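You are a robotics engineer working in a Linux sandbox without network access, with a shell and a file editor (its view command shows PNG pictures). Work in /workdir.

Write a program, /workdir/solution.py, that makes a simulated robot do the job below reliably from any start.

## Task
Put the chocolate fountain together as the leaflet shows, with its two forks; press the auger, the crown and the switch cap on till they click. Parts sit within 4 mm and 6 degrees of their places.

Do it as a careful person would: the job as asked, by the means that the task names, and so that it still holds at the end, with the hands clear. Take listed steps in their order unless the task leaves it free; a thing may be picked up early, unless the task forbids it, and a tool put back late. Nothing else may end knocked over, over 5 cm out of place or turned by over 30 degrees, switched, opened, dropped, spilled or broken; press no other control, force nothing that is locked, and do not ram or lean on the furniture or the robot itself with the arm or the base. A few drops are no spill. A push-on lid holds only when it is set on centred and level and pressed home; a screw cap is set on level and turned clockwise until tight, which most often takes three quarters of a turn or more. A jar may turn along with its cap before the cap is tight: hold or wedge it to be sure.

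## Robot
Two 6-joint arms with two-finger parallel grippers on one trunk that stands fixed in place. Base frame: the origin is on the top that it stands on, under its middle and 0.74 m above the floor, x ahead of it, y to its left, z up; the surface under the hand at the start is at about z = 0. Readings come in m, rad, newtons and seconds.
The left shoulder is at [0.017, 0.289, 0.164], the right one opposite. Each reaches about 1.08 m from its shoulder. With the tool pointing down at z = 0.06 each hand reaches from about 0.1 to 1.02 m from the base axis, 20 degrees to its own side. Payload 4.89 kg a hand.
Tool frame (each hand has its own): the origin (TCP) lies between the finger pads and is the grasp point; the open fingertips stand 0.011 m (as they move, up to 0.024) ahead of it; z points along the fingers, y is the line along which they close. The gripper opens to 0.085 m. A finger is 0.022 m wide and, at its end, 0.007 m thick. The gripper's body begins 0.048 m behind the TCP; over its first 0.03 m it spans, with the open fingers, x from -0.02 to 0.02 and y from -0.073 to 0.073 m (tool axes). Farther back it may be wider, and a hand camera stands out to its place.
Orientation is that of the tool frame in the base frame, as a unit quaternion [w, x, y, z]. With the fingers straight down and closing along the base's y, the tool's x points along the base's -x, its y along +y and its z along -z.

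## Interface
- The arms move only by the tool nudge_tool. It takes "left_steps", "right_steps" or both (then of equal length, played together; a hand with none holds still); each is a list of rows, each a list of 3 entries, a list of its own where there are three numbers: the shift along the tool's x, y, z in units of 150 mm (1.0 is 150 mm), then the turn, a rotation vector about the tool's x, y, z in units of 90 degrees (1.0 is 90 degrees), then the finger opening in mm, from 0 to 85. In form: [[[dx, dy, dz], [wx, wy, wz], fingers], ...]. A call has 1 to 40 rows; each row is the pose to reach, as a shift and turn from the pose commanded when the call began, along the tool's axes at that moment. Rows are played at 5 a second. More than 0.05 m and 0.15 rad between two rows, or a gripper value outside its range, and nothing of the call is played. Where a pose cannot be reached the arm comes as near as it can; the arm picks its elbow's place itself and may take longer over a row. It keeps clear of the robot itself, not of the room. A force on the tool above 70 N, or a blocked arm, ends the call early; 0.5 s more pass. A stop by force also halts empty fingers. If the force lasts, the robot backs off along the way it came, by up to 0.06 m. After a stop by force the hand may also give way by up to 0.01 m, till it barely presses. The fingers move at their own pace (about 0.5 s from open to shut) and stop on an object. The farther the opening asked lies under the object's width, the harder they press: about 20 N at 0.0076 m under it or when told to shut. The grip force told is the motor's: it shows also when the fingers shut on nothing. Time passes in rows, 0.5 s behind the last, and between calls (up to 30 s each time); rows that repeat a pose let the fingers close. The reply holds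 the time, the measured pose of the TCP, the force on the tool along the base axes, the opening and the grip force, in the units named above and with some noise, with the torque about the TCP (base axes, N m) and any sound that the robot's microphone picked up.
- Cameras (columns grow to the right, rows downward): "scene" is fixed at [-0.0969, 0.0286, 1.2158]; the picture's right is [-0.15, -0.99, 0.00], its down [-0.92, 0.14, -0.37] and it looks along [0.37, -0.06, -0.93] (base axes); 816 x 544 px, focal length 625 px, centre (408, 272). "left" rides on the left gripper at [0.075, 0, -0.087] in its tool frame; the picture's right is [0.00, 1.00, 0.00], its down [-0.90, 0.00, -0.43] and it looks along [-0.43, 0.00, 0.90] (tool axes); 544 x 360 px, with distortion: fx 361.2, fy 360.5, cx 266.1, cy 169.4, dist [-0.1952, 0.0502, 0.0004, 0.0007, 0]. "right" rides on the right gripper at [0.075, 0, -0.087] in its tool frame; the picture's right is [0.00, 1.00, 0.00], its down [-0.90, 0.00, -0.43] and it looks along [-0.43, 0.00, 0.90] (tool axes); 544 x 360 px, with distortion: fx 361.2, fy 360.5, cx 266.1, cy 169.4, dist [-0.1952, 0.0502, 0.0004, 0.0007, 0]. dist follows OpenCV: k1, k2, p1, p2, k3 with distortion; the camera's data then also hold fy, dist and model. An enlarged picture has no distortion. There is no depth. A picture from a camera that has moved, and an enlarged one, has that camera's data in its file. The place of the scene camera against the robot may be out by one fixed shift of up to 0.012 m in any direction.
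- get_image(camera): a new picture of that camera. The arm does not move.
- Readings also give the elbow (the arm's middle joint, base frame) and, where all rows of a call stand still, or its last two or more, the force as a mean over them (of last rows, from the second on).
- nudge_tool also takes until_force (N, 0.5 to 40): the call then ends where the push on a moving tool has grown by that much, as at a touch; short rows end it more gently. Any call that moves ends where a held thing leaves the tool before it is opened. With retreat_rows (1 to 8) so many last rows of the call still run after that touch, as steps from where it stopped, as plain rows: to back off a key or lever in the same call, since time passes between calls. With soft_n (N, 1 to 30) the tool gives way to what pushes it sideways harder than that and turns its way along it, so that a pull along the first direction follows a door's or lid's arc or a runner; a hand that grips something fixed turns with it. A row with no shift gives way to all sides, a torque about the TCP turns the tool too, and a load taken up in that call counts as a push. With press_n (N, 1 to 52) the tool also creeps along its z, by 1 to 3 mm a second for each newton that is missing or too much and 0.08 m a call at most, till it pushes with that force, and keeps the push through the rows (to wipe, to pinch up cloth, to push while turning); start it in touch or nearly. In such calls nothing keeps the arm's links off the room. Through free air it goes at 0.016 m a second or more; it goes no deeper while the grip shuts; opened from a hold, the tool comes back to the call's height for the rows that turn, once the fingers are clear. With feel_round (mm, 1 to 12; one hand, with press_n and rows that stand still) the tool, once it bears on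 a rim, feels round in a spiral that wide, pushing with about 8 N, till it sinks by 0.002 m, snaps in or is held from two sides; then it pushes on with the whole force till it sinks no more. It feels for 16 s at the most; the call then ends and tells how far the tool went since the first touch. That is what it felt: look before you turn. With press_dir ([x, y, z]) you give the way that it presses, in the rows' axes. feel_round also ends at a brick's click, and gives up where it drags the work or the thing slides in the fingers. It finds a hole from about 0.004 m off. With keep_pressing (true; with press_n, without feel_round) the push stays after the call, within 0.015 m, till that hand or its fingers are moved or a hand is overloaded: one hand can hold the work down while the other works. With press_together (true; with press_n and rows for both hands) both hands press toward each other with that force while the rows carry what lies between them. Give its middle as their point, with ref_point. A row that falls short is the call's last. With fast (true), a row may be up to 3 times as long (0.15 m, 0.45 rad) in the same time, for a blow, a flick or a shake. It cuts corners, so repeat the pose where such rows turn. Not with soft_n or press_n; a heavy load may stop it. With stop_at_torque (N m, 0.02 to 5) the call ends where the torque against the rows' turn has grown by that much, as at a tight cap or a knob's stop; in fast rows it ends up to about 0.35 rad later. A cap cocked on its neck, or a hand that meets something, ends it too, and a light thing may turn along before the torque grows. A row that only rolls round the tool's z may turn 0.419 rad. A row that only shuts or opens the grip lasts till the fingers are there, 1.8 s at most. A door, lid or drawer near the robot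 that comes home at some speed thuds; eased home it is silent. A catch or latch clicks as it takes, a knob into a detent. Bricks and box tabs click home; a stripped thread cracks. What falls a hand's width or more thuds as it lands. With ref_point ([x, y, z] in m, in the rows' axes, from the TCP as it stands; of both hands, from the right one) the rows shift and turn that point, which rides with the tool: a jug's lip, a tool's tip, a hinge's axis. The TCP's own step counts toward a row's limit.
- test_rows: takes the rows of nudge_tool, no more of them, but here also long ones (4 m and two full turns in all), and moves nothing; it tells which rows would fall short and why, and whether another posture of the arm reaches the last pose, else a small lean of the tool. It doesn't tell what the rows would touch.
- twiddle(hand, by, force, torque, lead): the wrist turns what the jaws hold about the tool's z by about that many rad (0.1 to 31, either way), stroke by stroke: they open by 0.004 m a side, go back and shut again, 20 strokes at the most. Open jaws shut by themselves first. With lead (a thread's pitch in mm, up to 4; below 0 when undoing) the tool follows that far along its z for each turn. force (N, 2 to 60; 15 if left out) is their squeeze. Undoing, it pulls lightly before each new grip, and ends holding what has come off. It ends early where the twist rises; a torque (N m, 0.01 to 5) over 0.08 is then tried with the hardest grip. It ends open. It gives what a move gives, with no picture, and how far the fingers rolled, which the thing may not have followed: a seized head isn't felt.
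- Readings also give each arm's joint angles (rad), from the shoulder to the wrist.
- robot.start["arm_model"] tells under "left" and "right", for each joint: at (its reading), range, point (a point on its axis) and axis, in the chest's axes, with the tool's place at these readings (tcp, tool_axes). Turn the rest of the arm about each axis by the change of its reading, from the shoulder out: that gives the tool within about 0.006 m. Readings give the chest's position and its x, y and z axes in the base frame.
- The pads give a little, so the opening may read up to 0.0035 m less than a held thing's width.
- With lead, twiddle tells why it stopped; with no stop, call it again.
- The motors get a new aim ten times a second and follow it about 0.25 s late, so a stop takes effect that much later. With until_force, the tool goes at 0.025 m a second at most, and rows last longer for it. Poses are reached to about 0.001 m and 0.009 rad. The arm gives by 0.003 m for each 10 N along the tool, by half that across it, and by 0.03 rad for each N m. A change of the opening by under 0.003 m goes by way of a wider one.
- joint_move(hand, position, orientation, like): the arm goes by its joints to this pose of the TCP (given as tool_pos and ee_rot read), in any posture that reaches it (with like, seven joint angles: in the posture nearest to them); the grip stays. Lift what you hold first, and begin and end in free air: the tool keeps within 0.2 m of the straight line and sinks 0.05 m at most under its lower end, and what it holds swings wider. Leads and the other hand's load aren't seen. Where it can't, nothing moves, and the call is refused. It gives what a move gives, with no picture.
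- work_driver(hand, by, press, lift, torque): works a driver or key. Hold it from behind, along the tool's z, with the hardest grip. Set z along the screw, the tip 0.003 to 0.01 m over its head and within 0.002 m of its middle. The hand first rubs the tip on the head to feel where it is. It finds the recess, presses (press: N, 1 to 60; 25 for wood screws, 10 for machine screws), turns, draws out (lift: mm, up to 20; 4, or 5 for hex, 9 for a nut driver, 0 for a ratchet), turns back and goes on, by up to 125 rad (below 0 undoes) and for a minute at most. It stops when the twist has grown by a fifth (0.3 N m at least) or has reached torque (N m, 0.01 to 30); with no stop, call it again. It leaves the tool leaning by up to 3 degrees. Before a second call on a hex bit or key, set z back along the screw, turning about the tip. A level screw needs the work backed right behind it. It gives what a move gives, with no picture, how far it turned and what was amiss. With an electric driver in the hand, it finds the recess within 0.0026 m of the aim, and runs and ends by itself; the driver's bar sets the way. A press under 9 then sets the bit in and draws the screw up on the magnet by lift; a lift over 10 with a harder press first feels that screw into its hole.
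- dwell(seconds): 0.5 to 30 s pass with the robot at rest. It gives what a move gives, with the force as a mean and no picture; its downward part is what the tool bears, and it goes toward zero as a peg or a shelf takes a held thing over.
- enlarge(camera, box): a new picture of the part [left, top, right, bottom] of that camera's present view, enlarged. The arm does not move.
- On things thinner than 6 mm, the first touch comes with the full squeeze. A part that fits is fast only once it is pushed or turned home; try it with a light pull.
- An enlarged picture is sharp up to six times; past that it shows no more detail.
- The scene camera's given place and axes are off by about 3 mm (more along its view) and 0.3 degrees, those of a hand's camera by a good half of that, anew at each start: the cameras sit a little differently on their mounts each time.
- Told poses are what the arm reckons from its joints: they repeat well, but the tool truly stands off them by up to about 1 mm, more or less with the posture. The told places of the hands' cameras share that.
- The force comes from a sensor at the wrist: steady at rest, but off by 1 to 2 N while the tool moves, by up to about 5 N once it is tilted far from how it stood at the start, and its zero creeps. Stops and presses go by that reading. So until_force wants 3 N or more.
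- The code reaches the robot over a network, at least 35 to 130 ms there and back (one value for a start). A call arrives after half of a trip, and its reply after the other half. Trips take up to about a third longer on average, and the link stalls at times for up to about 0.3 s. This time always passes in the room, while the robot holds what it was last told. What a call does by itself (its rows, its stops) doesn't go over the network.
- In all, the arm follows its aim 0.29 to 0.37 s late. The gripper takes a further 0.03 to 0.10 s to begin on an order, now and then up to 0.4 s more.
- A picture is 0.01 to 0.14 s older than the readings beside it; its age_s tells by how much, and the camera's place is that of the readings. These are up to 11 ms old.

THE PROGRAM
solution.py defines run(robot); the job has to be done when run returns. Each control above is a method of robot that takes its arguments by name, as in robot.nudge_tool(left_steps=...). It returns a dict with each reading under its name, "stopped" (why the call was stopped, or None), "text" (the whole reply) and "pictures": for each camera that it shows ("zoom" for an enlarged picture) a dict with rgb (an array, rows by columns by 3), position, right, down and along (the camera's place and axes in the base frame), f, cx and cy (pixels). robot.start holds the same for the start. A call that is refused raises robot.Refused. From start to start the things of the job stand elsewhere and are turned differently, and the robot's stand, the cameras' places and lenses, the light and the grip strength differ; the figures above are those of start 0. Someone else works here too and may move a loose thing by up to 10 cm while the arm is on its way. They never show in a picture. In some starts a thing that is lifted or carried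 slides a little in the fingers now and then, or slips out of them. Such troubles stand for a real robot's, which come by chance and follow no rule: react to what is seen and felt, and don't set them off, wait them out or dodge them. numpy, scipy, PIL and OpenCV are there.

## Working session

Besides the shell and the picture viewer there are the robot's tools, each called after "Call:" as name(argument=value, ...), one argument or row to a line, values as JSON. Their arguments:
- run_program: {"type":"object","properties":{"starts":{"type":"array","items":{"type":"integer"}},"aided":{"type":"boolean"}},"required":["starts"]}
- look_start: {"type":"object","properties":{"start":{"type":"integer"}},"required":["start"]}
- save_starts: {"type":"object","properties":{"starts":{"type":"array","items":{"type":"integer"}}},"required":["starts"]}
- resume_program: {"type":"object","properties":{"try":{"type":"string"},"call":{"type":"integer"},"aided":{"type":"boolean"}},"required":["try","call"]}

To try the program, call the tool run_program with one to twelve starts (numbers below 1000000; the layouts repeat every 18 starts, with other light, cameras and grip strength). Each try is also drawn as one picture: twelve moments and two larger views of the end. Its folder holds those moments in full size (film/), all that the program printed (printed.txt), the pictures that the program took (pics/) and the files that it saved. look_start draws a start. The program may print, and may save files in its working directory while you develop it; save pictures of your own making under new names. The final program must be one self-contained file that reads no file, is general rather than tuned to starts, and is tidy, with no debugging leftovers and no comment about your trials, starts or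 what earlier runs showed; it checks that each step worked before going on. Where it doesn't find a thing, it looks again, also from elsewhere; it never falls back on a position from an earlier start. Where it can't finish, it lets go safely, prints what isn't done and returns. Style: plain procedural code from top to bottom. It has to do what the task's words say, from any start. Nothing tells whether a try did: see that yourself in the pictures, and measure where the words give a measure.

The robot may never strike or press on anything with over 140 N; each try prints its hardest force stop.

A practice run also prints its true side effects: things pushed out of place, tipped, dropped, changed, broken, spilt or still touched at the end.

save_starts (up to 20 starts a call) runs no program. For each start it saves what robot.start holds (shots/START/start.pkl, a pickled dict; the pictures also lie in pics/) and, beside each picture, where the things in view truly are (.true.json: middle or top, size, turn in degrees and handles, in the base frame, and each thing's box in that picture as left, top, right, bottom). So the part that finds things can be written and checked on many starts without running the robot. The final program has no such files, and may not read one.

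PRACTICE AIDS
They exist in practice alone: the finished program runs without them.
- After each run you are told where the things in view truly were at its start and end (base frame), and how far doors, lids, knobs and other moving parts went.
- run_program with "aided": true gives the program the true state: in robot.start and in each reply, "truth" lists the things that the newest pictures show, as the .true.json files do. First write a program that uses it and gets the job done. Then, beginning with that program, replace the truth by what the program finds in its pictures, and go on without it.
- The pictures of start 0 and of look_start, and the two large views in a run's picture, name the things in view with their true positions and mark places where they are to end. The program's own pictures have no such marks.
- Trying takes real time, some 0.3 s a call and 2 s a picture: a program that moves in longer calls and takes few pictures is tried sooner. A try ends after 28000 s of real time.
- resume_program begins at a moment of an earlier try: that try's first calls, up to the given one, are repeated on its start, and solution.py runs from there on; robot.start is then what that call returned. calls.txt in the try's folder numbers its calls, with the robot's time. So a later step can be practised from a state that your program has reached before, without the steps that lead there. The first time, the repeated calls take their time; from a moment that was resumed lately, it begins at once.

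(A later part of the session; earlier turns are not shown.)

```bash
cd /workdir && sed -n 100,152p src/40_vision.py; cat src/70_grasp.py src/80_plan.py
```

```text
def learn_wood(hand, views):
    pixels = shades(np.concatenate([view["log"][view["blocked"] > 1][::7] for view in views if view["hand"] == hand]))
    wood = (pixels[:, 0] > np.percentile(pixels[:, 0], 40)) & (abs(pixels[:, 1] - np.median(pixels[:, 1])) < 0.1)
    WOOD[hand] = np.median(pixels[wood], 0)


def colour_map(view, colour):
    """How much each pixel looks like this colour, from 0 to 1."""
    if colour not in view["cache"]:
        redness, greenness, brightness = np.moveaxis(shades(view["log"]) - WOOD[view["hand"]], -1, 0)
        plain = (0.15 - abs(greenness)) / 0.1
        contrast = cv2.blur(abs(brightness - cv2.blur(brightness, (9, 9))), (5, 5))
        evidence = {"wood": [(redness + 0.22) / 0.1],
                    "pale": [(-0.16 - redness) / 0.14, plain],
                    "shiny": [np.maximum((-0.16 - redness) / 0.14, (contrast - 0.1) / 0.08), plain],
                    "cream": [(-0.12 - redness) / 0.1, (brightness + 0.1) / 0.3, plain],
                    "white": [(-0.24 - redness) / 0.14, (brightness + 0.2) / 0.3, plain],
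                    "black": [(-0.22 - redness) / 0.14, (0.2 - brightness) / 0.4, plain],
                    "red": [(-0.14 - greenness) / 0.1],
                    "green": [(greenness - 0.1) / 0.1, (0.2 - redness) / 0.2],
                    "yellow": [(greenness - 0.12) / 0.1, (redness - 0.25) / 0.2]}[colour]
        view["cache"][colour] = np.clip(0.5 + np.min(evidence, 0), 0, 1).astype(np.float32)
    return view["cache"][colour]


def edge_map(view, blur):
    """The edges' directions as doubled angles, of length 1 at a strong edge; the blur is in pixels."""
    if blur not in view["cache"]:
        smooth = cv2.GaussianBlur(view["log"], (0, 0), 0.5 * blur)
        dx, dy = (cv2.Sobel(smooth, cv2.CV_32F, k, 1 - k) / 8 for k in (1, 0))
        xx, yy, xy = ((a * b).sum(-1) for a, b in ((dx, dx), (dy, dy), (dx, dy)))
        field = np.dstack([xx - yy, 2 * xy]) / (xx + yy + (0.1 / (1 + blur)) ** 2)[..., None]
        view["cache"][blur] = cv2.GaussianBlur(field, (0, 0), 0.5 * blur)
    return view["cache"][blur]


# ---------------------------------------------------------------------------
# Outlines, and fitting them to pictures
# ---------------------------------------------------------------------------

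COLOURS = {"cap": "black", "basin": "pale", "auger": "white", "tower": "shiny", "large tier": "cream",
           "middle tier": "cream", "small tier": "cream", "crown": "shiny", "green fork": "green",
           "yellow fork": "yellow", "motor": "red", "switch": "pale", "base": "red", "leaflet": "white",
           "board": "wood", "back wall": "pale", "side wall": "pale"}

# Things with straight edges: lines of corners along these, and points on their face.
LEAFLET_SIDE = np.array([LEAFLET_DEPTH, 0, LEAFLET_HEIGHT])
STRAIGHT = {
    "leaflet": ([[0.6 * LEAFLET_SIDE + [0, LEAFLET_HALF, 0], [0, LEAFLET_HALF, 0.002], [0, -LEAFLET_HALF, 0.002],
                  0.6 * LEAFLET_SIDE - [0, LEAFLET_HALF, 0]]],
                [[0.004, y, 0.008] for y in np.linspace(-0.2, 0.2, 12)]),
# ---------------------------------------------------------------------------
# Choosing grasps
# ---------------------------------------------------------------------------

# The bands that the pads may hold, as (radius, from height, to height) in mm.
BANDS = {"cap": [(13, 0, 14.7)], "basin": [(26.4, 4, 28)], "auger": [(4, 104, 125)],
         "tower": [(14.75, 100, 130), (17.25, 72, 100), (19.75, 42, 72)], "large tier": [(24.1, 18.3, 32)],
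         "middle tier": [(21.7, 18.3, 32)], "small tier": [(19.2, 18.3, 32)],
         "crown": [(25, 22, 23), (18.7, 0, 11)], "fork": [(6, 84, 118), (5.7, 66, 88), (4.5, 44, 64)]}
BEST_TILT = {"basin": 20, "large tier": 40, "middle tier": 30, "small tier": 30}
SPARE = 0.012       # how much wider than a part the fingers open
SPINS = yawed(np.arange(0, 360, 10))
GROUND = ("table", "board", "base")
SHUNNED = []        # tool poses at which a grasp has failed
NO_WAY = {hand: [] for hand in SIDE}    # places to which each hand has found no way

# Grasps are kept that clear the ground by this much where the part stands, lies and is upside down.
ANY = -np.inf
GROUND_NEEDS = np.array([(ANY, 7, ANY), (ANY, 4, ANY), (ANY, 2.5, ANY), (ANY, 1.7, ANY), (ANY, ANY, ANY),
                         (2.5, ANY, ANY), (4, ANY, ANY), (7, ANY, ANY), (-0.5, 2.2, ANY), (2.2, 2.2, ANY),
                         (4, 4, ANY), (ANY, 2.2, 2.2)]) * MM


def over_ground(name, balls, lean):
    """How high sets of balls in a part's frame are over the ground when the part rests at a lean."""
    upward = turn([0, np.radians(lean), 0])[:, 2]
    return ((balls[..., :3] - height(name) / 2 * UP) @ upward - balls[..., 3]).min(1) + resting_height(name, lean)


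@lru_cache(None)
def grasps(name):
    """Ways to hold a part, the best first: their merits, widths and the tool's poses in the part's frame."""
    found, small = [], half_size(name) < 0.03
    for band, (r, low, high) in enumerate(np.array(BANDS[PIECES[name][0][0]]) * MM):
        tip, touch = tip_reach(2 * r), np.linspace(low, high, 15)[:, None] * UP
        aims = np.array([(x, 0, -depth) for x in range(-8 - 2 * small, 9 + 2 * small)
                         for depth in (*range(2, 10), *range(10, 24, 2))]) * MM + tip * UP
        for tilt in range(-160, 161, 10) if small else range(-130, 131, 10):
            axes = TOOL_DOWN @ turn([0, np.radians(tilt), 0])
            places = (low + high) / 2 * UP - aims @ axes.T
            x, _, z = ((touch - places[:, None]) @ axes).transpose(2, 0, 1)
            inside = np.minimum(0.011 - abs(x), np.minimum(tip - z, z - tip + 0.035))
            balls = placed(hand_balls(round(2 * r + 0.005, 3)), (places, np.broadcast_to(axes, (len(places), 3, 3))))
            gaps = gap_to({name: (NOWHERE, EYE)}, balls)
            merits = (np.minimum((inside > MM).mean(1) * (high - low), 0.022) / 0.012
                      + np.minimum(inside.max(1), 0.007) / 0.005 + aims[:, 2] / 0.1 - abs(aims[:, 0]) / 0.04
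                      + np.minimum(gaps / 0.002 - 1.2, 0) - abs(tilt - BEST_TILT.get(name, 0)) / 60 - 0.3 * band)
            merits[(gaps < 1.4 * MM) | (inside.max(1) < min(4 * MM, r / 2 + 0.1 * MM))] = -np.inf
            lows = np.stack([over_ground(name, balls * [np.sign(tilt + 1), 1, 1, 1], lean)
                             for lean in steady_leans(name)], -1)
            clear = np.all(lows > GROUND_NEEDS[:, None], -1)
            if small and 80 <= abs(tilt) <= 110:
                clear = np.r_[clear, clear[0] & (aims[:, 0] * [[1], [-1]] > 9.5 * MM)]
            chosen = set(np.argmax(np.where(clear, merits, -np.inf), 1)[clear.any(1)])
            found += [(merits[k], 2 * r, places[k], axes) for k in chosen if np.isfinite(merits[k])]
    merits, widths, places, axes = (np.array(column) for column in zip(*sorted(found, key=lambda grasp: -grasp[0])))
    return merits, widths, (places, axes)


def round_about(pose, tool):
    """The tool's poses for a grasp at every bearing round a part."""
    level = unit(np.cross(UP, pose[1][:, 2]) + 1e-9 * EYE[1])
    axes = np.stack([np.cross(level, pose[1][:, 2]), level, pose[1][:, 2]], -1)
    return compose((pose[0], (axes if lean_of(pose) > 5 else pose[1]) @ SPINS), tool)


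def lifted(pose, rise):
    return pose[0] + rise * UP, pose[1]


def ease(hands, poses, width, things, rise):
    """For each hand, how well it can come straight down to each pose and leave again; -inf if it can't."""
    joints = np.array([[solve_joints(hand, lifted(poses, up)) for up in (0, rise)] for hand in hands])
    solved = np.isfinite(joints).all((1, 3))
    corners = hand_balls(round(width, 3))[::5]
    usable = solved.any(0) & ((poses[0][:, 2:] + poses[1][:, 2] @ corners[:, :3].T - corners[:, 3]).min(1) > 0)
    gaps = np.full(len(usable), 0.015)
    for up, opening in [(0, width)] + [(up, width + SPARE) for up in np.linspace(0, rise, 2 + int(rise / 0.025))]:
        balls = placed(hand_balls(round(opening, 3)), lifted(picked(poses, usable), up))
        gaps[usable] = np.minimum(gaps[usable], np.minimum(
            gap_to({name: things[name] for name in things if name not in GROUND}, balls, 0.015),
            2 * gap_to({name: things[name] for name in things if name in GROUND}, balls, 0.008)))
        usable &= gaps > 0.003
    merits = np.full(solved.shape, -np.inf)
    for hand, angles, good, own_merits in zip(hands, joints, solved & usable, merits):
        if good.any():
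            room = np.min([np.minimum(arm_gap(hand, level[good]), gap_to_parked(hand, level[good]) - 0.015)
                           for level in angles], 0)
            margin = np.minimum(angles - JOINT_LOW, JOINT_HIGH - angles)[:, good].min((0, 2))
            space = np.log(gaps[good] / 0.015) + 1.5 * np.log(np.maximum(room, MM) / 0.05)
            posture = np.minimum(margin, 0.5) - 0.5 - 0.15 * abs(angles[0, good, 5])
            barred = sum(np.linalg.norm(poses[0][good] - place, axis=1) < 0.1 for place in NO_WAY[hand])
            own_merits[good] = np.where(room > 0.018, space + posture - barred, -np.inf)
    for place, axes in SHUNNED:
        merits -= 2 * ((np.linalg.norm(poses[0] - place, axis=1) < 0.02) & (np.abs(poses[1] - axes).max((1, 2)) < 0.45))
    return merits


def access(name, pose, things, rise=0.06, wanted=True):
    """The ease of the wanted grasps on a part in some pose, by hand, grasp and bearing."""
    _, widths, tools = grasps(name)
    merits = np.full((len(SIDE), len(widths), len(SPINS)), -np.inf)
    for width in np.unique(widths):
        alike = np.flatnonzero((widths == width) & wanted)
        for some in (alike[first:first + 20] for first in range(0, len(alike), 20)):
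            poses = joined(*(round_about(pose, picked(tools, k)) for k in some))
            merits[:, some] = ease(SIDE, poses, width, things, rise).reshape(len(SIDE), len(some), -1)
    return merits


def turning_cost(name):
    """What it costs in merit to turn a part about its axis; only a fork shows its bearing."""
    return 2.0 if "fork" in name else 0.1


def best_plan(name, takes, goal, puts):
    """The best way to bring a part from where it is to a goal, given its access at both."""
    merits, widths, tools = grasps(name)
    totals = merits[:, None] + takes + np.maximum(puts, puts.max(2, keepdims=True) - turning_cost(name))
    hand, grasp, spin = np.unravel_index(np.argmax(totals), totals.shape)
    tool = picked(round_about(WORLD[name], picked(tools, grasp)), spin)
    return {"merit": totals.max(), "name": name, "hand": list(SIDE)[hand], "width": widths[grasp],
            "tool": compose(invert(WORLD[name]), tool), "goal": goal}


def free_spots(name, centre, things, kept_free=()):
    """A few level places with plenty of room and far from the table's edge, the better and nearer ones first."""
    size, board = half_size(name), WORLD["board"]
    spots = board[0] + grid(np.arange(-0.26, 0.25, 0.02), np.arange(-0.5, 0.51, 0.02), 0.03) @ board[1].T
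    spots = spots[(abs(past_edge(spots)) > size + 0.005) & (spots[:, 1] > ARM_FOOT["right"][1] + size)]
    gaps = [distance_to(other, pose, spots) for other, pose in things.items() if other not in ("table", "board")]
    gaps += [np.linalg.norm((spots - point)[:, :2], axis=1) - 0.13 for point in (*ARM_FOOT.values(), *kept_free)]
    room = np.min(gaps, 0) - size
    merits = np.where(room > 0.012, np.minimum(room, 0.07), -np.inf)
    merits += 0.03 * (past_edge(spots) < 0) - 0.05 * np.linalg.norm(spots - centre, axis=1)
    for _ in range(6):
        best = np.argmax(merits)
        if np.isfinite(merits[best]):
            yield spots[best]
        merits[np.linalg.norm(spots - spots[best], axis=1) < 0.12] = -np.inf


def resting_goals(name, spot):
    """The poses in which a part can be left at a spot, the upright one first."""
    axes = np.r_[[UP], axes_at(steady_leans(name)[1], 8)][("fork" in name):]
    return [picked(resting_poses(name, spot[None], axis), 0) for axis in axes]


# ---------------------------------------------------------------------------
# Choosing the next move
# ---------------------------------------------------------------------------

# The leaflet's steps: what each part goes onto, where on the base, its foot's height over the board once it is
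# seated, and the height of what it has to pass over.
STEPS = {"cap": ("switch", SWITCH_AT, 0.0165, 0.026),
         "basin": ("motor", NOWHERE, 0.058, 0.081),
         "auger": ("motor", NOWHERE, 0.0705, 0.092),
         "tower": ("basin", NOWHERE, 0.062, 0.195),
         "large tier": ("tower", NOWHERE, 0.092, 0.195),
         "middle tier": ("tower", NOWHERE, 0.1215, 0.195),
         "small tier": ("tower", NOWHERE, 0.150, 0.195),
         "crown": ("tower", NOWHERE, 0.1845, 0.195),
         "green fork": ("sleeve", SLEEVE_AT["green fork"], 0.013, 0.063),
         "yellow fork": ("sleeve", SLEEVE_AT["yellow fork"], 0.013, 0.063)}
CLICKING = ("cap", "auger", "crown")
HOVER = 0.016
EASY = -1.2         # a plan of this merit is taken without looking for a better one
DETOUR = 0.7        # what it costs in merit to put a part down on the way, and more each time
SHIFTED = []        # the parts that were put down on the way


def target_of(name):
    """The pose of what a part goes onto."""
    onto, at, _, _ = STEPS[name]
    return WORLD[onto] if onto in MOUNTED else compose(WORLD["base"], (at, EYE))


def seat_of(name):
    return target_of(name)[0] * [1, 1, 0] + (BOARD_TOP + STEPS[name][2]) * UP, EYE


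def hover_rise(name):
    return STEPS[name][3] + HOVER - STEPS[name][2]


def possible(merits):
    """Which grasps can be reached at all."""
    return np.isfinite(merits).any((0, 2))


def best_of(plans):
    return max(plans, key=lambda plan: plan["merit"], default={"merit": -np.inf})


def straight_plan(name, things):
    """The best plan that takes a part to its seat; the less good grasps are tried only if need be."""
    for wanted in (np.arange(len(grasps(name)[0])) < 16, True):
        takes = access(name, WORLD[name], things, wanted=wanted)
        plan = best_plan(name, takes, None, access(name, seat_of(name), things, hover_rise(name), possible(takes)))
        if plan["merit"] > 0.5:
            break
    return plan


def shifting_plan(name, things, kept_free=()):
    """The best plan that leaves a part at a free spot from where it can go straight to its seat."""
    takes, options = access(name, WORLD[name], things), []
    if possible(takes).any():
        at_seat = access(name, seat_of(name), things, hover_rise(name))
        for spot in free_spots(name, middle(name, WORLD[name]), things, kept_free):
            for goal in resting_goals(name, spot):
                there = access(name, goal, things, wanted=possible(takes) | possible(at_seat))
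                plan, onward = best_plan(name, takes, goal, there), best_plan(name, there, None, at_seat)["merit"]
                worse, better = sorted([plan["merit"], onward])
                options.append(dict(plan, merit=0.8 * worse + 0.2 * better - DETOUR))
                if best_of(options)["merit"] > EASY + 0.5:
                    return best_of(options)
    return best_of(options)


def take_merit(name, things):
    return np.max(grasps(name)[0][:, None] + access(name, WORLD[name], things))


def next_plan(name):
    """The plan to carry out now for a part: its goal is None if it leads to the seat.

    A part that can't go straight there is first put down in a better way, or a neighbour is moved aside."""
    centre, options = middle(name, WORLD[name]), [straight_plan(name, world_without(name))]
    if best_of(options)["merit"] < EASY:
        plan = shifting_plan(name, world_without(name))
        options.append(dict(plan, merit=plan["merit"] - DETOUR * SHIFTED.count(name)))
    apart = {other: np.linalg.norm(middle(other, WORLD[other]) - centre) - half_size(other)
             for other in loose_parts() if other in world_without(name)}
    for other in sorted(apart, key=lambda other: apart[other] + ("fork" in other)):
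        if best_of(options)["merit"] < EASY - 1.5 and apart[other] < 0.15:
            freed = take_merit(name, world_without(name, other))
            if freed > take_merit(name, world_without(name)) + 0.7:
                plan = shifting_plan(other, world_without(other), [centre])
                options.append(dict(plan, merit=min(plan["merit"], freed - 2 * DETOUR)))
    return best_of(options) if np.isfinite(best_of(options)["merit"]) else None
```

```bash
cd /workdir && cat src/90_work.py; cat dev/off.py; cat dev/hook.py
```

```text
# ---------------------------------------------------------------------------
# Taking, carrying and letting go
# ---------------------------------------------------------------------------

SQUEEZE = 0.012     # how far under a part's width the fingers are asked to shut
TOUCH = 4           # newtons


def held_pose(hand):
    return compose(tool_now(hand), HELD[hand][1])


def tool_for(hand, goal):
    """The tool's pose that brings the held part to a goal by the least turn."""
    axes = held_pose(hand)[1]
    spin = goal[1] @ frame_along(axes[:, 2] @ goal[1]).T @ goal[1].T
    return compose((goal[0], spin @ axes), invert(HELD[hand][1]))


def holding(hand):
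    return NOW[hand + "_opening"] > ASKED[hand] + 0.004 and NOW[hand + "_grasp_force"] > 4


def rise_clear(robot, hand):
    """Goes straight up till the hand and its load are clear of things, but not up against the robot itself."""
    here, rises = tool_now(hand), np.arange(0.03, 0.2, 0.01)
    joints = solve_joints(hand, (here[0] + rises[:, None] * UP, np.broadcast_to(here[1], (len(rises), 3, 3))))
    joints = joints[np.logical_and.accumulate(np.isfinite(joints).all(1))]
    if len(joints):
        load = HELD.get(hand)
        own = np.minimum(arm_gap(hand, joints, load), gap_between_arms(hand, joints, joints_now(OTHER[hand]), load))
        allowed = np.logical_and.accumulate(own >= min(own[0], 0.025))
        merits = np.minimum(free_gap(hand, joints), TRAVEL_GAP) - 0.01 * rises[:len(joints)]
        slide(robot, hand, lifted(here, rises[np.argmax(merits[allowed])]), 0.008)


def come_over(robot, hand, tool, rise):
    """Travels to a place from where the hand can go straight down to a pose."""
    over = lifted(tool, rise)
    joints = solve_joints(hand, over)[0]
    return np.isfinite(joints).all() and travel(robot, hand, joints, then=line(over, tool, 0.02))


def bear_down(robot, hand, goal, force):
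    """Goes down to somewhat below a pose, or till it bears with a force; gives the height left over the pose."""
    slide(robot, hand, lifted(goal, -0.006 - 0.0003 * force), 0.002, until_force=force)
    return tool_now(hand)[0][2] - goal[0][2]


def check_grip(hand, view, standing=False):
    """Measures how the part sits in the fingers, where it may have sunk or swung unless it still stands.

    The further a fit lies from what was known, the better it has to be."""
    name, tool, pose = HELD[hand][0], tool_now(hand), held_pose(hand)
    pinch = pose[0] + pose[1][:, 2] * ((tool[0] + 0.014 * tool[1][:, 2] - pose[0]) @ pose[1][:, 2])
    starts = [(pose, 0.0)]
    for shift, swing in ((3 * MM, 5), (9 * MM, 18))[:1 if standing else 2]:
        wide = slack([shift, 0.3 * MM, shift], [0.3, swing], 0, tool[1])
        starts.append((climb(name, pose, [view], wide, [shift / 2, shift / 3, MM, 0.5 * MM], pinch)[0], 0.12))
    for sink, swing in [] if standing else product(np.arange(-6, 13, 3) * MM, np.radians(np.linspace(-7.5, 7.5, 7))):
        doubt = 0.03 + 3 * abs(sink) + 0.35 * abs(swing)
        starts.append((nudged(pose, np.r_[-sink * UP, swing * tool[1][:, 1]], pinch), doubt))
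    near = slack([MM, MM, 0.1 * MM] if standing else [0.5 * MM, 0.5 * MM, 1.5 * MM]) + slack(0, [0.5, 0.7], 0, tool[1])
    fits = [(*fit(name, start, [view], near, pinch), doubt) for start, doubt in starts]
    pose, quality, _ = max(fits, key=lambda entry: entry[1] - entry[2])
    if max(entry[1] for entry in fits) > 0.27:
        HELD[hand] = name, compose(invert(tool), pose)
        return True
    return quality == 0


def take(robot, plan):
    """Comes down on a part and grips it, provided that it still is where it was seen."""
    name, hand, width = plan["name"], plan["hand"], plan["width"]
    tool = compose(WORLD[name], plan["tool"])
    SHUNNED.append(tool)
    rise = max(extent(name, WORLD[name])[:, 2].max() + 0.045 - tool[0][2], 0.05)
    ASKED[hand] = width + SPARE
    if not (come_over(robot, hand, tool, rise) or come_over(robot, hand, tool, 0.045)):
        NO_WAY[hand].append(tool[0])
        return False
    view = close_up(robot, hand, extent(name, WORLD[name]), 0.012)
    pose, quality = fit(name, WORLD[name], [view], slack([MM, MM, 0]))
    if 0 < quality < 0.27:
        return False
    WORLD[name], tool = pose, compose(pose, plan["tool"])
    slide(robot, hand, lifted(tool, tool_now(hand)[0][2] - tool[0][2]))
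    if not slide(robot, hand, tool, 0.005, until_force=6):
        set_fingers(robot, hand, width - SQUEEZE)
    if holding(hand) and abs(NOW[hand + "_opening"] - width + MM) < 0.004:
        place, axes = compose(invert(tool_now(hand)), WORLD.pop(name))
        HELD[hand] = name, (place * [1, 0, 1], frame_along(unit(axes[:, 2] * [1, 0, 1])))
        if check_grip(hand, close_up(robot, hand, extent(name, held_pose(hand)), 0.008), standing=True):
            SHUNNED.pop()
            rise_clear(robot, hand)
            return True
        WORLD[name] = pose
        del HELD[hand]
    set_fingers(robot, hand, max(width, NOW[hand + "_opening"] - 0.004) + SPARE)
    rise_clear(robot, hand)
    return False


def carry(robot, hand, goal, rise):
    """Brings the held part over a goal, turned to where the hand has room."""
    name, grip = HELD[hand]
    puts = round_about(compose(tool_for(hand, goal), grip), invert(grip))
    merits = ease([hand], puts, NOW[hand + "_opening"] + MM, WORLD, rise)[0]
    merits -= 0.3 * np.nan_to_num(effort(hand, solve_joints(hand, lifted(puts, rise))))
    merits[0] += turning_cost(name)
    for best in np.argsort(-merits)[:5]:
        if np.isfinite(merits[best]) and holding(hand) and come_over(robot, hand, picked(puts, best), rise):
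            return holding(hand)
    return False


def let_go(robot, hand):
    name, pose = HELD[hand][0], held_pose(hand)
    del HELD[hand]
    note(name, pose)
    LEADS[name] = [(1.0, WORLD[name])]
    opening = NOW[hand + "_opening"] + 0.002
    if lean_of(pose) > 45:
        # The fingers first give only a little, and fence a lying part in till it has stopped rolling.
        set_fingers(robot, hand, opening + 0.002)
        NOW.update(robot.dwell(seconds=3))
    set_fingers(robot, hand, opening + SPARE)
    rise_clear(robot, hand)


def set_down(robot, hand, goal):
    """Leaves the held part at rest at a free place."""
    name = HELD[hand][0]
    if not carry(robot, hand, goal, 0.04):
        return False
    check_grip(hand, close_up(robot, hand, extent(name, held_pose(hand)), 0.008))
    tool = tool_for(hand, goal)
    settle(robot, hand, lifted(tool, 0.025))
    bear_down(robot, hand, lifted(tool, -0.008), TOUCH)
    if not holding(hand):
        return False
    let_go(robot, hand)
    SHIFTED.append(name)
    return True


def empty_hand(robot, hand):
    """Sets down what a hand still holds, or notes where to look for what has slipped out of it."""
    name, centre = HELD[hand][0], middle(HELD[hand][0], held_pose(hand))
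    for spot in free_spots(name, centre, WORLD):
        for goal in resting_goals(name, spot):
            if holding(hand) and set_down(robot, hand, goal):
                return
    centre = middle(name, held_pose(hand))
    if holding(hand):
        bear_down(robot, hand, lifted(tool_now(hand), -centre[2]), TOUCH)
        let_go(robot, hand)
        return
    del HELD[hand]
    set_fingers(robot, hand, ASKED[hand] + SQUEEZE)
    WORLD[name] = picked(resting_poses(name, centre[None], UP), 0)
    LEADS[name] = [(1.0, seat_of(name))] * bool(np.linalg.norm((centre - seat_of(name)[0])[:2]) < 0.02)
    rise_clear(robot, hand)


# ---------------------------------------------------------------------------
# Putting the parts on
# ---------------------------------------------------------------------------

CAUGHT = 0.0045     # a part that bears higher than this over its seat has caught on a rim
POKES = np.concatenate([axes_at(90, count) * ring * MM for ring, count in ((0, 1), (1.0, 6), (2.0, 10), (3.1, 14))])
SURVEY_SHIFTS = np.array([[0, 0, 0], [0.05, 0.06, -0.03], [-0.04, -0.05, -0.03]])


def clicked():
    return any("snap" in sound or "click" in sound for sound in HEARD)


def seat_seen(name, view):
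    """A part's seat, going by where a picture shows what it goes onto."""
    onto, target = STEPS[name][0], target_of(name)
    searched = climb(onto, target, [view], slack([4 * MM, 4 * MM, 0]), [2 * MM, MM, 0.5 * MM])[0]
    fits = [fit(onto, start, [view], slack([0.8 * MM, 0.8 * MM, 0.6 * MM])) for start in (target, searched)]
    found, quality = fits[1] if fits[1][1] > fits[0][1] + 0.06 else fits[0]
    return seat_of(name)[0] + (found[0] - target[0]) * [1, 1, 0] * (quality > 0.27), EYE


def felt(robot, hand):
    """The level part of the force on the resting tool."""
    NOW.update(robot.dwell(seconds=0.5))
    return np.array(NOW[hand + "_force"]) * [1, 1, 0]


def poke_round(robot, hand, goal, aim, left, free):
    """Tries places round an aim where the held part has caught, first those that it is pushed toward.

    Keeps near the goal.  Gives the first aim at which the part sinks further, and the height that is left there."""
    push = unit(felt(robot, hand) - free)
    for offset in POKES[np.argsort(np.linalg.norm(POKES, axis=1) - 0.45 * POKES @ push)]:
        poke = aim[0] + offset, aim[1]
        if np.linalg.norm(poke[0] - goal[0]) > 0.004:
            continue
        if offset.any():
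            slide(robot, hand, lifted(tool_now(hand), 0.003))
            slide(robot, hand, lifted(poke, left + 0.003), until_force=TOUCH)
        reached = bear_down(robot, hand, poke, TOUCH)
        if reached < left - 0.003 or clicked() or not holding(hand):
            return poke, reached
    return None, left


def insert(robot, hand, seat):
    """Lowers the held part onto its seat, and pushes it till it clicks if it is one that does."""
    name, goal = HELD[hand][0], tool_for(hand, seat)
    settle(robot, hand, lifted(goal, hover_rise(name) - 0.008))
    HEARD.clear()
    free = felt(robot, hand)
    aim, left = goal, bear_down(robot, hand, goal, TOUCH + 2 * (name == "tower"))
    while aim and left > CAUGHT and holding(hand) and not clicked():
        aim, left = poke_round(robot, hand, goal, aim, left, free)
    down = abs(left) <= CAUGHT and holding(hand)
    for force in (10, 20):
        if down and name in CLICKING and not clicked():
            bear_down(robot, hand, aim, force)
    return down or clicked()


def mount(robot, hand):
    """Lines the held part up with its seat and puts it on; follows the base where that has been pushed a little."""
    name = HELD[hand][0]
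    for _ in range(6):
        if not carry(robot, hand, seat_of(name), hover_rise(name)):
            return False
        view = close_up(robot, hand, np.r_[extent(name, held_pose(hand)), extent(name, seat_of(name))], 0.008)
        if not check_grip(hand, view):
            return False
        seat, pose = seat_seen(name, view), held_pose(hand)
        drift = seat[0] - seat_of(name)[0]
        if np.linalg.norm(drift) > 0.0025:
            move_base((WORLD["base"][0] + drift, WORLD["base"][1]))
        if np.linalg.norm(pose[0] - lifted(seat, hover_rise(name))[0]) < 0.005 and lean_of(pose) < 2.5:
            if insert(robot, hand, seat):
                return True
            slide(robot, hand, lifted(tool_now(hand), seat[0][2] + hover_rise(name) - held_pose(hand)[0][2]), 0.005)
    return False


def on_seat(name, pose):
    off = middle(name, pose) - middle(name, seat_of(name))
    return np.linalg.norm(off[:2]) < 0.005 and abs(off[2]) < 0.0035 and lean_of(pose) < 5


def seen_seated(robot, hand, name):
    """Whether a picture shows a part on its seat, where it was let go; a fork may lean a little in its sleeve."""
    pose = WORLD[name][0] * [1, 1, 0] + seat_of(name)[0] * UP, EYE
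    view = close_up(robot, hand, extent(name, pose), 0.01)
    if "fork" in name:
        pose = climb(name, pose, [view], slack([MM, MM, 0], 2), [2 * MM, MM, 0.5 * MM], pose[0])[0]
    pose, quality = fit(name, pose, [view], slack([0.8 * MM, 0.8 * MM, 0.5 * MM], 1))
    return quality > (0.55 if "fork" in name else 0.27) and on_seat(name, pose)


def press_home(robot, name):
    """Presses a part that sits on its seat down with the fingertips."""
    opening = 0.04 if name == "crown" else 0.0
    tools = round_about(WORLD[name], ((height(name) + tip_reach(opening)) * UP, TOOL_DOWN))
    merits = ease(SIDE, lifted(tools, 0.006), opening, WORLD, 0.03)
    for best in np.argsort(-merits.ravel())[:5]:
        hand, tool = list(SIDE)[best // len(SPINS)], picked(tools, best % len(SPINS))
        ASKED[hand] = opening
        if np.isfinite(merits.flat[best]) and come_over(robot, hand, tool, 0.03):
            left = bear_down(robot, hand, tool, 30)
            rise_clear(robot, hand)
            return left < CAUGHT
    return False


def hands_for(name):
    """Both hands, first the one that is likely to take a part."""
    plan = straight_plan(name, world_without(name))
    hand = plan["hand"] if np.isfinite(plan["merit"]) else "left" if WORLD[name][0][1] > 0 else "right"
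    return hand, OTHER[hand]


def follow_leads(robot, name):
    """Looks closely at the likeliest places of a part till it is found."""
    tried = []
    for _, pose in LEADS[name]:
        if len(tried) < 3 and all(np.linalg.norm(middle(name, pose) - centre) > 0.02 for centre in tried):
            tried.append(middle(name, pose))
            note(name, pose)
            if examine(robot, hands_for(name), name):
                LEADS[name] = [(1.0, WORLD[name])]
                return True
    return False


def locate(robot, name):
    """Finds a part at close range, searching ever wider if it isn't where it was seen."""
    last = WORLD.get(name)
    if follow_leads(robot, name):
        return True
    for shift in SURVEY_SHIFTS:
        if last:
            WORLD[name] = last
            look_round(robot, name, on_things=shift.any())
            if follow_leads(robot, name):
                return True
        find_parts(loose_parts(), survey(robot, shift))
        if follow_leads(robot, name):
            return True
    return False


def look_again(robot, name):
    """Surveys the other loose parts anew, in case one of them has come to stand in the way."""
    find_parts([other for other in loose_parts() if other != name], survey(robot, SURVEY_SHIFTS[RANDOM.integers(3)]))


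def put_on(robot, name):
    """Does one step of the leaflet, and tries again where something goes wrong."""
    for attempt in range(18):
        if attempt % 3 == 2:
            look_again(robot, name)
        if not locate(robot, name):
            return False
        if on_seat(name, WORLD[name]) and (name not in CLICKING or press_home(robot, name)):
            return True
        plan = next_plan(name)
        if plan and plan["name"] != name:
            plan = locate(robot, plan["name"]) and name in WORLD and next_plan(name)
        if plan and take(robot, plan):
            hand = plan["hand"]
            if plan["goal"]:
                set_down(robot, hand, plan["goal"])
            elif mount(robot, hand):
                fast = name not in CLICKING or clicked()
                let_go(robot, hand)
                if seen_seated(robot, hand, name) and fast:
                    return True
            if hand in HELD:
                empty_hand(robot, hand)
                find_base_again(robot)
    return False


def look_at_room(robot):
    """Finds the base, what stands round it and the parts, and calibrates both cameras on the base."""
    for shift in SURVEY_SHIFTS:
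        views = survey(robot, shift)
        for hand in SIDE:
            learn_wood(hand, views)
        if find_room(views):
            find_parts(list(SURE), views)
            for hand in SIDE:
                calibrate(robot, hand)
            find_parts(list(SURE), views)
            return True
    return False


def run(robot):
    NOW.update(robot.start)
    for hand in SIDE:
        ARM_FOOT[hand] = np.array(robot.start["arm_model"][hand]["point"][0]) + robot.start["chest position"] * UP
        LENS[hand] = {key: robot.start["pictures"][hand][key] for key in ("f", "fy", "cx", "cy", "dist")}
        ASKED[hand] = WIDE_OPEN
    WORLD.update({"table": (NOWHERE, EYE), "mast": (NOWHERE, EYE), "back wall": (0.69 * EYE[0], EYE),
                  "side wall": (0.54 * EYE[1], EYE)})
    if look_at_room(robot):
        for name in STEPS:
            if not put_on(robot, name):
                break
            WORLD[name] = seat_of(name)
            MOUNTED.append(name)
    for hand in SIDE:
        park(robot, hand)
    missing = [name for name in STEPS if name not in MOUNTED]
    print("Not put on: " + ", ".join(missing) if missing else "The fountain is put together.")
import glob,json,pickle,time,sys,os
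for f in sorted(glob.glob('/workdir/src/*.py')): exec(compile(open(f).read(),f,'exec'))
sys.path.insert(0,'/workdir/dev')
from mont import mont
np.set_printoptions(precision=4,suppress=True,linewidth=170)
ARM_FOOT.update(left=np.array([0.06,0.42,0.164]),right=np.array([0.06,-0.42,0.164]))
ASKED.update(left=0.085,right=0.085)
def reset():
    WORLD.clear(); HELD.clear(); WORLD.update(table=(NOWHERE,EYE),mast=(NOWHERE,EYE))
    for h in SIDE: MOUNT[h]=np.zeros(6); BIAS[h]=np.zeros(3)
def set_arm(h,q):
    p,A=tool_poses(h,q); NOW[h+'_tool_pos']=p[0]; NOW[h+'_ee_rot']=np.roll(Rotation.from_matrix(A[0]).as_quat(),1); NOW[h+'_joint angles']=np.insert(q,2,0); NOW[h+'_opening']=0.085
def file_view(f,hand=None):
    hand=hand or ('left' if 'left' in f else 'right')
    c={k:(np.array(v) if isinstance(v,list) else v) for k,v in json.load(open(f[:-4]+'.json')).items()}
    c['rgb']=cv2.imread(f)[...,::-1].copy()
    A=np.array([c['right'],c['down'],c['along']]).T@CAMERA_AXES
    set_arm(hand,solve_joints(hand,(c['position']-A@CAMERA_AT,A))[0]); set_arm(OTHER[hand],np.array([0,-.55,1.75,1.2,1.57,0]))
    return view_from(hand,c)
def draw(view,things,mask=False):
    im=(255*(view['rgb'][...,::-1]/255.)**0.75).astype(np.uint8).copy()
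    if mask: im[view['blocked']<1,0]=160
    for n,p in things:
        if n not in PIECES and n not in STRAIGHT or n=='mast': continue
        P=outline(n,p,camera(view)[0])[0]; u,v,d=project(view,P); k=in_sight(view,u,v,d)
        for a,b in zip(u[k],v[k]): cv2.circle(im,(int(a*16),int(b*16)),9,(0,255,0),-1,cv2.LINE_AA,4)
    return im
NAMES={'fountain basin':'basin','fountain tower':'tower','fountain crown':'crown','switch cap':'cap','fountain base':'base','walnut board':'board','fountain leaflet':'leaflet'}
def truth(s):
    T={}
    for c in ['scene','left','right']:
        for t in json.load(open(f'/workdir/shots/{s%18}/pics/000_{c}.true.json'))['things']:
            T[NAMES.get(t['name'],t['name'])+(str(t['centre']) if 'fork' in t['name'] else '')]=t
    fk=sorted([k for k in T if 'fork' in k],key=lambda k:T[k]['centre'][0])
    if len(fk)==2: T['green fork'],T['yellow fork']=T.pop(fk[0]),T.pop(fk[1])
    return T
def load(path,which='state'):
    if not os.path.exists(path): path=glob.glob(path+'*')[0]
    d=pickle.load(open(path,'rb'))
    for k,v in d[which].items():
        globals()[k].clear(); (globals()[k].extend if isinstance(v,list) else globals()[k].update)(v)
    for v in d['views']:
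        v['blocked']=v['blocked'].astype(np.float32); v['cache']={}; v['log']=np.log(cv2.GaussianBlur(v['rgb'].astype(np.float32),(0,0),0.7)+10)
    return d
def dump(run,n,which='state'): return load(glob.glob(f'/workdir/runs/{run}/d{n:03d}_*')[0],which)
def all_things(): return {**WORLD,**{n:compose(tool_now(h),g) for h,(n,g) in HELD.items()}}
def draw(view,things,mask=False,scale=1):
    im=(255*(view['rgb'][...,::-1]/255.)**0.7).astype(np.uint8).copy()
    if mask: im[view['blocked']<1,0]=160
    if scale!=1: im=cv2.resize(im,None,fx=scale,fy=scale,interpolation=cv2.INTER_CUBIC)
    things=dict(things)
    for n,p in things.items():
        if n not in PIECES and n not in STRAIGHT or n=='mast': continue
        eye=camera(view)[0]; P=outline(n,p,eye)[0]; u,v,d=project(view,P); k=in_sight(view,u,v,d)
        if k.any() and 'dist' not in view: k[k]=unobstructed(P[k],eye,{a:b for a,b in things.items() if a!=n and a in PIECES})
        for a,b in zip(u[k],v[k]): cv2.circle(im,(int(((a+.5)*scale-.5)*16),int(((b+.5)*scale-.5)*16)),12,(0,255,0),-1,cv2.LINE_AA,4)
    return im
_W={}
def dump(run,n,which='state'):
    d=load(glob.glob(f'/workdir/runs/{run}/d{n:03d}_*')[0],which)
    if not WOOD or len(WOOD['left'])!=3:
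        if run not in _W:
            v=load(glob.glob(f'/workdir/runs/{run}/d001_*')[0])['views']
            for h in SIDE: learn_wood(h,v)
            _W[run]=dict(WOOD); d=load(glob.glob(f'/workdir/runs/{run}/d{n:03d}_*')[0],which)
        WOOD.update(_W[run])
    return d


# ===== development tracing (not part of the final program) =====
import time as _time, pickle as _pickle, re as _re, traceback as _tb
np.set_printoptions(precision=1, suppress=True, linewidth=220)
_N = [0]; _D = [0]; _CALLS = [0]
_F = open('log.txt', 'w')
def _log(*a): print('%4d %4.0f' % (_CALLS[0], NOW.get('time_s', 0)) + ' ' * _D[0], *a, flush=True, file=_F)
def _p(pose): return '%s t%.1f' % ((np.array(pose[0]) * 1000).round(1), degrees_between(pose[1][:, 2], UP))
def _slim(v): return {k: v[k] for k in v if k not in ('cache', 'log', 'blocked')} | {'blocked': v['blocked'].astype(np.float16)}
def _state():
    return dict(WORLD=dict(WORLD), HELD=dict(HELD), NOW={k: v for k, v in NOW.items() if k != 'pictures'}, ASKED=dict(ASKED), BIAS={k: v.copy() for k, v in BIAS.items()},
                MOUNT={k: v.copy() for k, v in MOUNT.items()}, WOOD=dict(WOOD), ARM_FOOT=dict(ARM_FOOT), LENS=dict(LENS))
_state0 = _state
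def _state(): return dict(_state0(), LEADS=dict(LEADS), MOUNTED=list(MOUNTED), SHUNNED=list(SHUNNED), SHIFTED=list(SHIFTED), NO_WAY={k: list(v) for k, v in NO_WAY.items()})
_VIEWS = []
def _dump(tag, **data):
    _N[0] += 1
    with open('d%03d_%s.pkl' % (_N[0], tag.replace(' ', '_')), 'wb') as f: _pickle.dump(dict(state=data.pop('state', None) or _state(), **data), f)
    return _N[0]
def _wrap(fname, show, dump=False):
    inner = globals()[fname]
    def outer(*a, **k):
        n0 = len(_VIEWS); t = _time.process_time(); before = _state() if dump else None
        _D[0] += 1
        try: r = inner(*a, **k)
        finally: _D[0] -= 1
        try:
            text = show(r, *a, **k)
            if text is not None:
                tag = ''
                if dump:
                    names = [x for x in a if isinstance(x, str)]
                    tag = '#%d' % _dump(fname + '_' + '_'.join(names), before=before, views=[_slim(v) for v in (_VIEWS[n0:] or [x for x in a if isinstance(x, dict) and 'rgb' in x])], args=names)
                dt = _time.process_time() - t
                _log(fname, tag, text, '(%.0fs)' % dt if dt > 3 else '')
        except Exception: _tb.print_exc()
        return r
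    globals()[fname] = outer
_view_from = view_from
def view_from(hand, picture):
    v = _view_from(hand, picture); _VIEWS.append(_slim(v)); return v
_Q = []
_fit = fit
def fit(name, pose, *a, **k):
    r = _fit(name, pose, *a, **k); _Q.append('%s q%.2f d%s' % (name, r[1], ((r[0][0] - pose[0]) * 1000).round(1))); return r
def _qs(n):
    return ' | '.join(_Q[-n:])
def _grip(hand):
    p, A = HELD[hand][1]; return 'grip %s ty%.1f tx%.1f' % ((p * 1000).round(1), np.degrees(np.arctan2(A[0, 2], -A[2, 2])), np.degrees(np.arcsin(A[1, 2])))
_R = []
_refine = refine
def refine(*a):
    r = _refine(*a); _R.append('r%.2f q%.2f t%.0f' % (r[1], r[2], degrees_between(r[0][1][:, 2], UP))); return r
def _rs():
    s = ', '.join(_R); _R.clear(); return s
_wrap('survey', lambda r, *a, **k: '', True)
_wrap('find_parts', lambda r, names, *a: '; '.join('%s %s t%.0f %.2f' % (n, (middle(n, WORLD[n]) * 1000).round().astype(int).tolist(), lean_of(WORLD[n]), LEADS[n][0][0]) for n in names if n in WORLD))
_wrap('calibrate', lambda r, robot, hand: '%s mount %s bias %s base %s %s' % (hand, MOUNT[hand] * 1000, BIAS[hand] * 1000, _p(WORLD['base']), _qs(1)), True)
_wrap('examine', lambda r, robot, hands, name: '%s %s %s mid %s: %s' % (hands[0], name, r, _p((middle(name, WORLD[name]), WORLD[name][1])), _rs()), True)
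_wrap('look_round', lambda r, robot, name, on_things: '%s %s' % (name, ['%.2f %s' % (a, _p((middle(name, p), p[1]))) for a, p in LEADS[name][:4]]), True)
_wrap('find_base_again', lambda r, robot: '%s %s' % (_p(WORLD['base']), _qs(1)), True)
def _tilt(plan): A = plan['tool'][1]; return np.degrees(np.arctan2(A[2, 0], -A[2, 2]))
_wrap('next_plan', lambda r, name: '%s: %s' % (name, r and '%s %s %.1f tilt %.0f goal %s' % (r['name'], r['hand'], r['merit'], _tilt(r), r['goal'] and _p(r['goal']))), True)
_wrap('take', lambda r, robot, plan: '%s %s open %.1f/%.1f F%.0f %s' % (plan['name'], r, NOW[plan['hand'] + '_opening'] * 1000, plan['width'] * 1000, NOW[plan['hand'] + '_grasp_force'], _qs(3)), True)
_wrap('check_grip', lambda r, hand, view, standing=False: '%s %s %s' % (r, _grip(hand), _qs(2) if standing else ' | '.join(_Q[-52:-49]) + ' best ' + max(_Q[-49:], key=lambda s: s.split(' q')[1])), True)
_wrap('carry', lambda r, *a: None if r else 'FAILED', True)
_wrap('travel', lambda r, robot, hand, *a, **k: None if r else 'FAILED %s %s' % (hand, NOW['stopped']))
_wrap('seat_seen', lambda r, name, view: 'seat %s off %s %s' % (_p(r), ((r[0] - seat_of(name)[0]) * 1000).round(1), _qs(2)), True)
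_wrap('bear_down', lambda r, robot, hand, goal, force: '%dN left %.1f at %s F %s %s %s' % (force, r * 1000, ((tool_now(hand)[0] - goal[0]) * 1000).round(1)[:2], np.array(NOW[hand + '_force']), 'stop' if NOW['stopped'] else 'NOSTOP', HEARD))
_wrap('felt', lambda r, robot, hand: None)
_wrap('poke_round', lambda r, robot, hand, goal, aim, left, free: 'from %.1f to %.1f by %s free %s' % (left * 1000, r[1] * 1000, r[0] and ((r[0][0] - goal[0]) * 1000).round(1), free))
_wrap('insert', lambda r, robot, hand, seat: '%s off %s' % (r, ((held_pose(hand)[0] - seat[0]) * 1000).round(1) if hand in HELD else None))
_wrap('set_down', lambda r, robot, hand, goal: '%s %s' % (r, _p(goal)))
_wrap('empty_hand', lambda r, robot, hand: 'EMPTY %s' % hand)
_wrap('press_home', lambda r, robot, name: 'PRESS %s %s' % (name, r))
_wrap('seen_seated', lambda r, robot, hand, name: '%s %s %s' % (name, r, _qs(1)), True)
_wrap('put_on', lambda r, robot, name: '===== %s %s' % (name, r))
_KEYS = _re.compile(r'^(time_s|left|right|chest)')
class _Robot:
    def __init__(self, robot): self._r = robot; self.start = robot.start; self.Refused = robot.Refused
    def __getattr__(self, name):
        def call(**k):
            try: r = getattr(self._r, name)(**k)
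            except self._r.Refused as e:
                _log('REFUSED', name, e); raise
            _CALLS[0] += 1
            if name == 'test_rows' and 'fall short' in r['text']: _log('test_rows', r['text'][:200].replace('\n', ' '))
            if name in ('nudge_tool', 'dwell'):
                extra = ' / '.join(l for l in r['text'].split('\n') if l.strip() and not _KEYS.match(l))
                opts = {a: b for a, b in k.items() if 'steps' not in a and a != 'press_dir'}
                if (extra or r['stopped']) and not (k.get('until_force') in (4, 10, 20) and 'changed by as much' in extra and 'thud' not in extra):
                    h = 'left' if 'left_steps' in k else 'right'
                    _log('>', opts, (np.array(r[h + '_tool_pos']) * 1000).round(1), 'F', np.array(r[h + '_force']), 'o%.1f' % (r[h + '_opening'] * 1000), extra[:330])
            return r
        return call
_run = run
def run(robot):
    try: _run(_Robot(robot))
    except Exception:
        _log(_tb.format_exc()); raise
    _log('cpu %.0f s' % _time.process_time())
```

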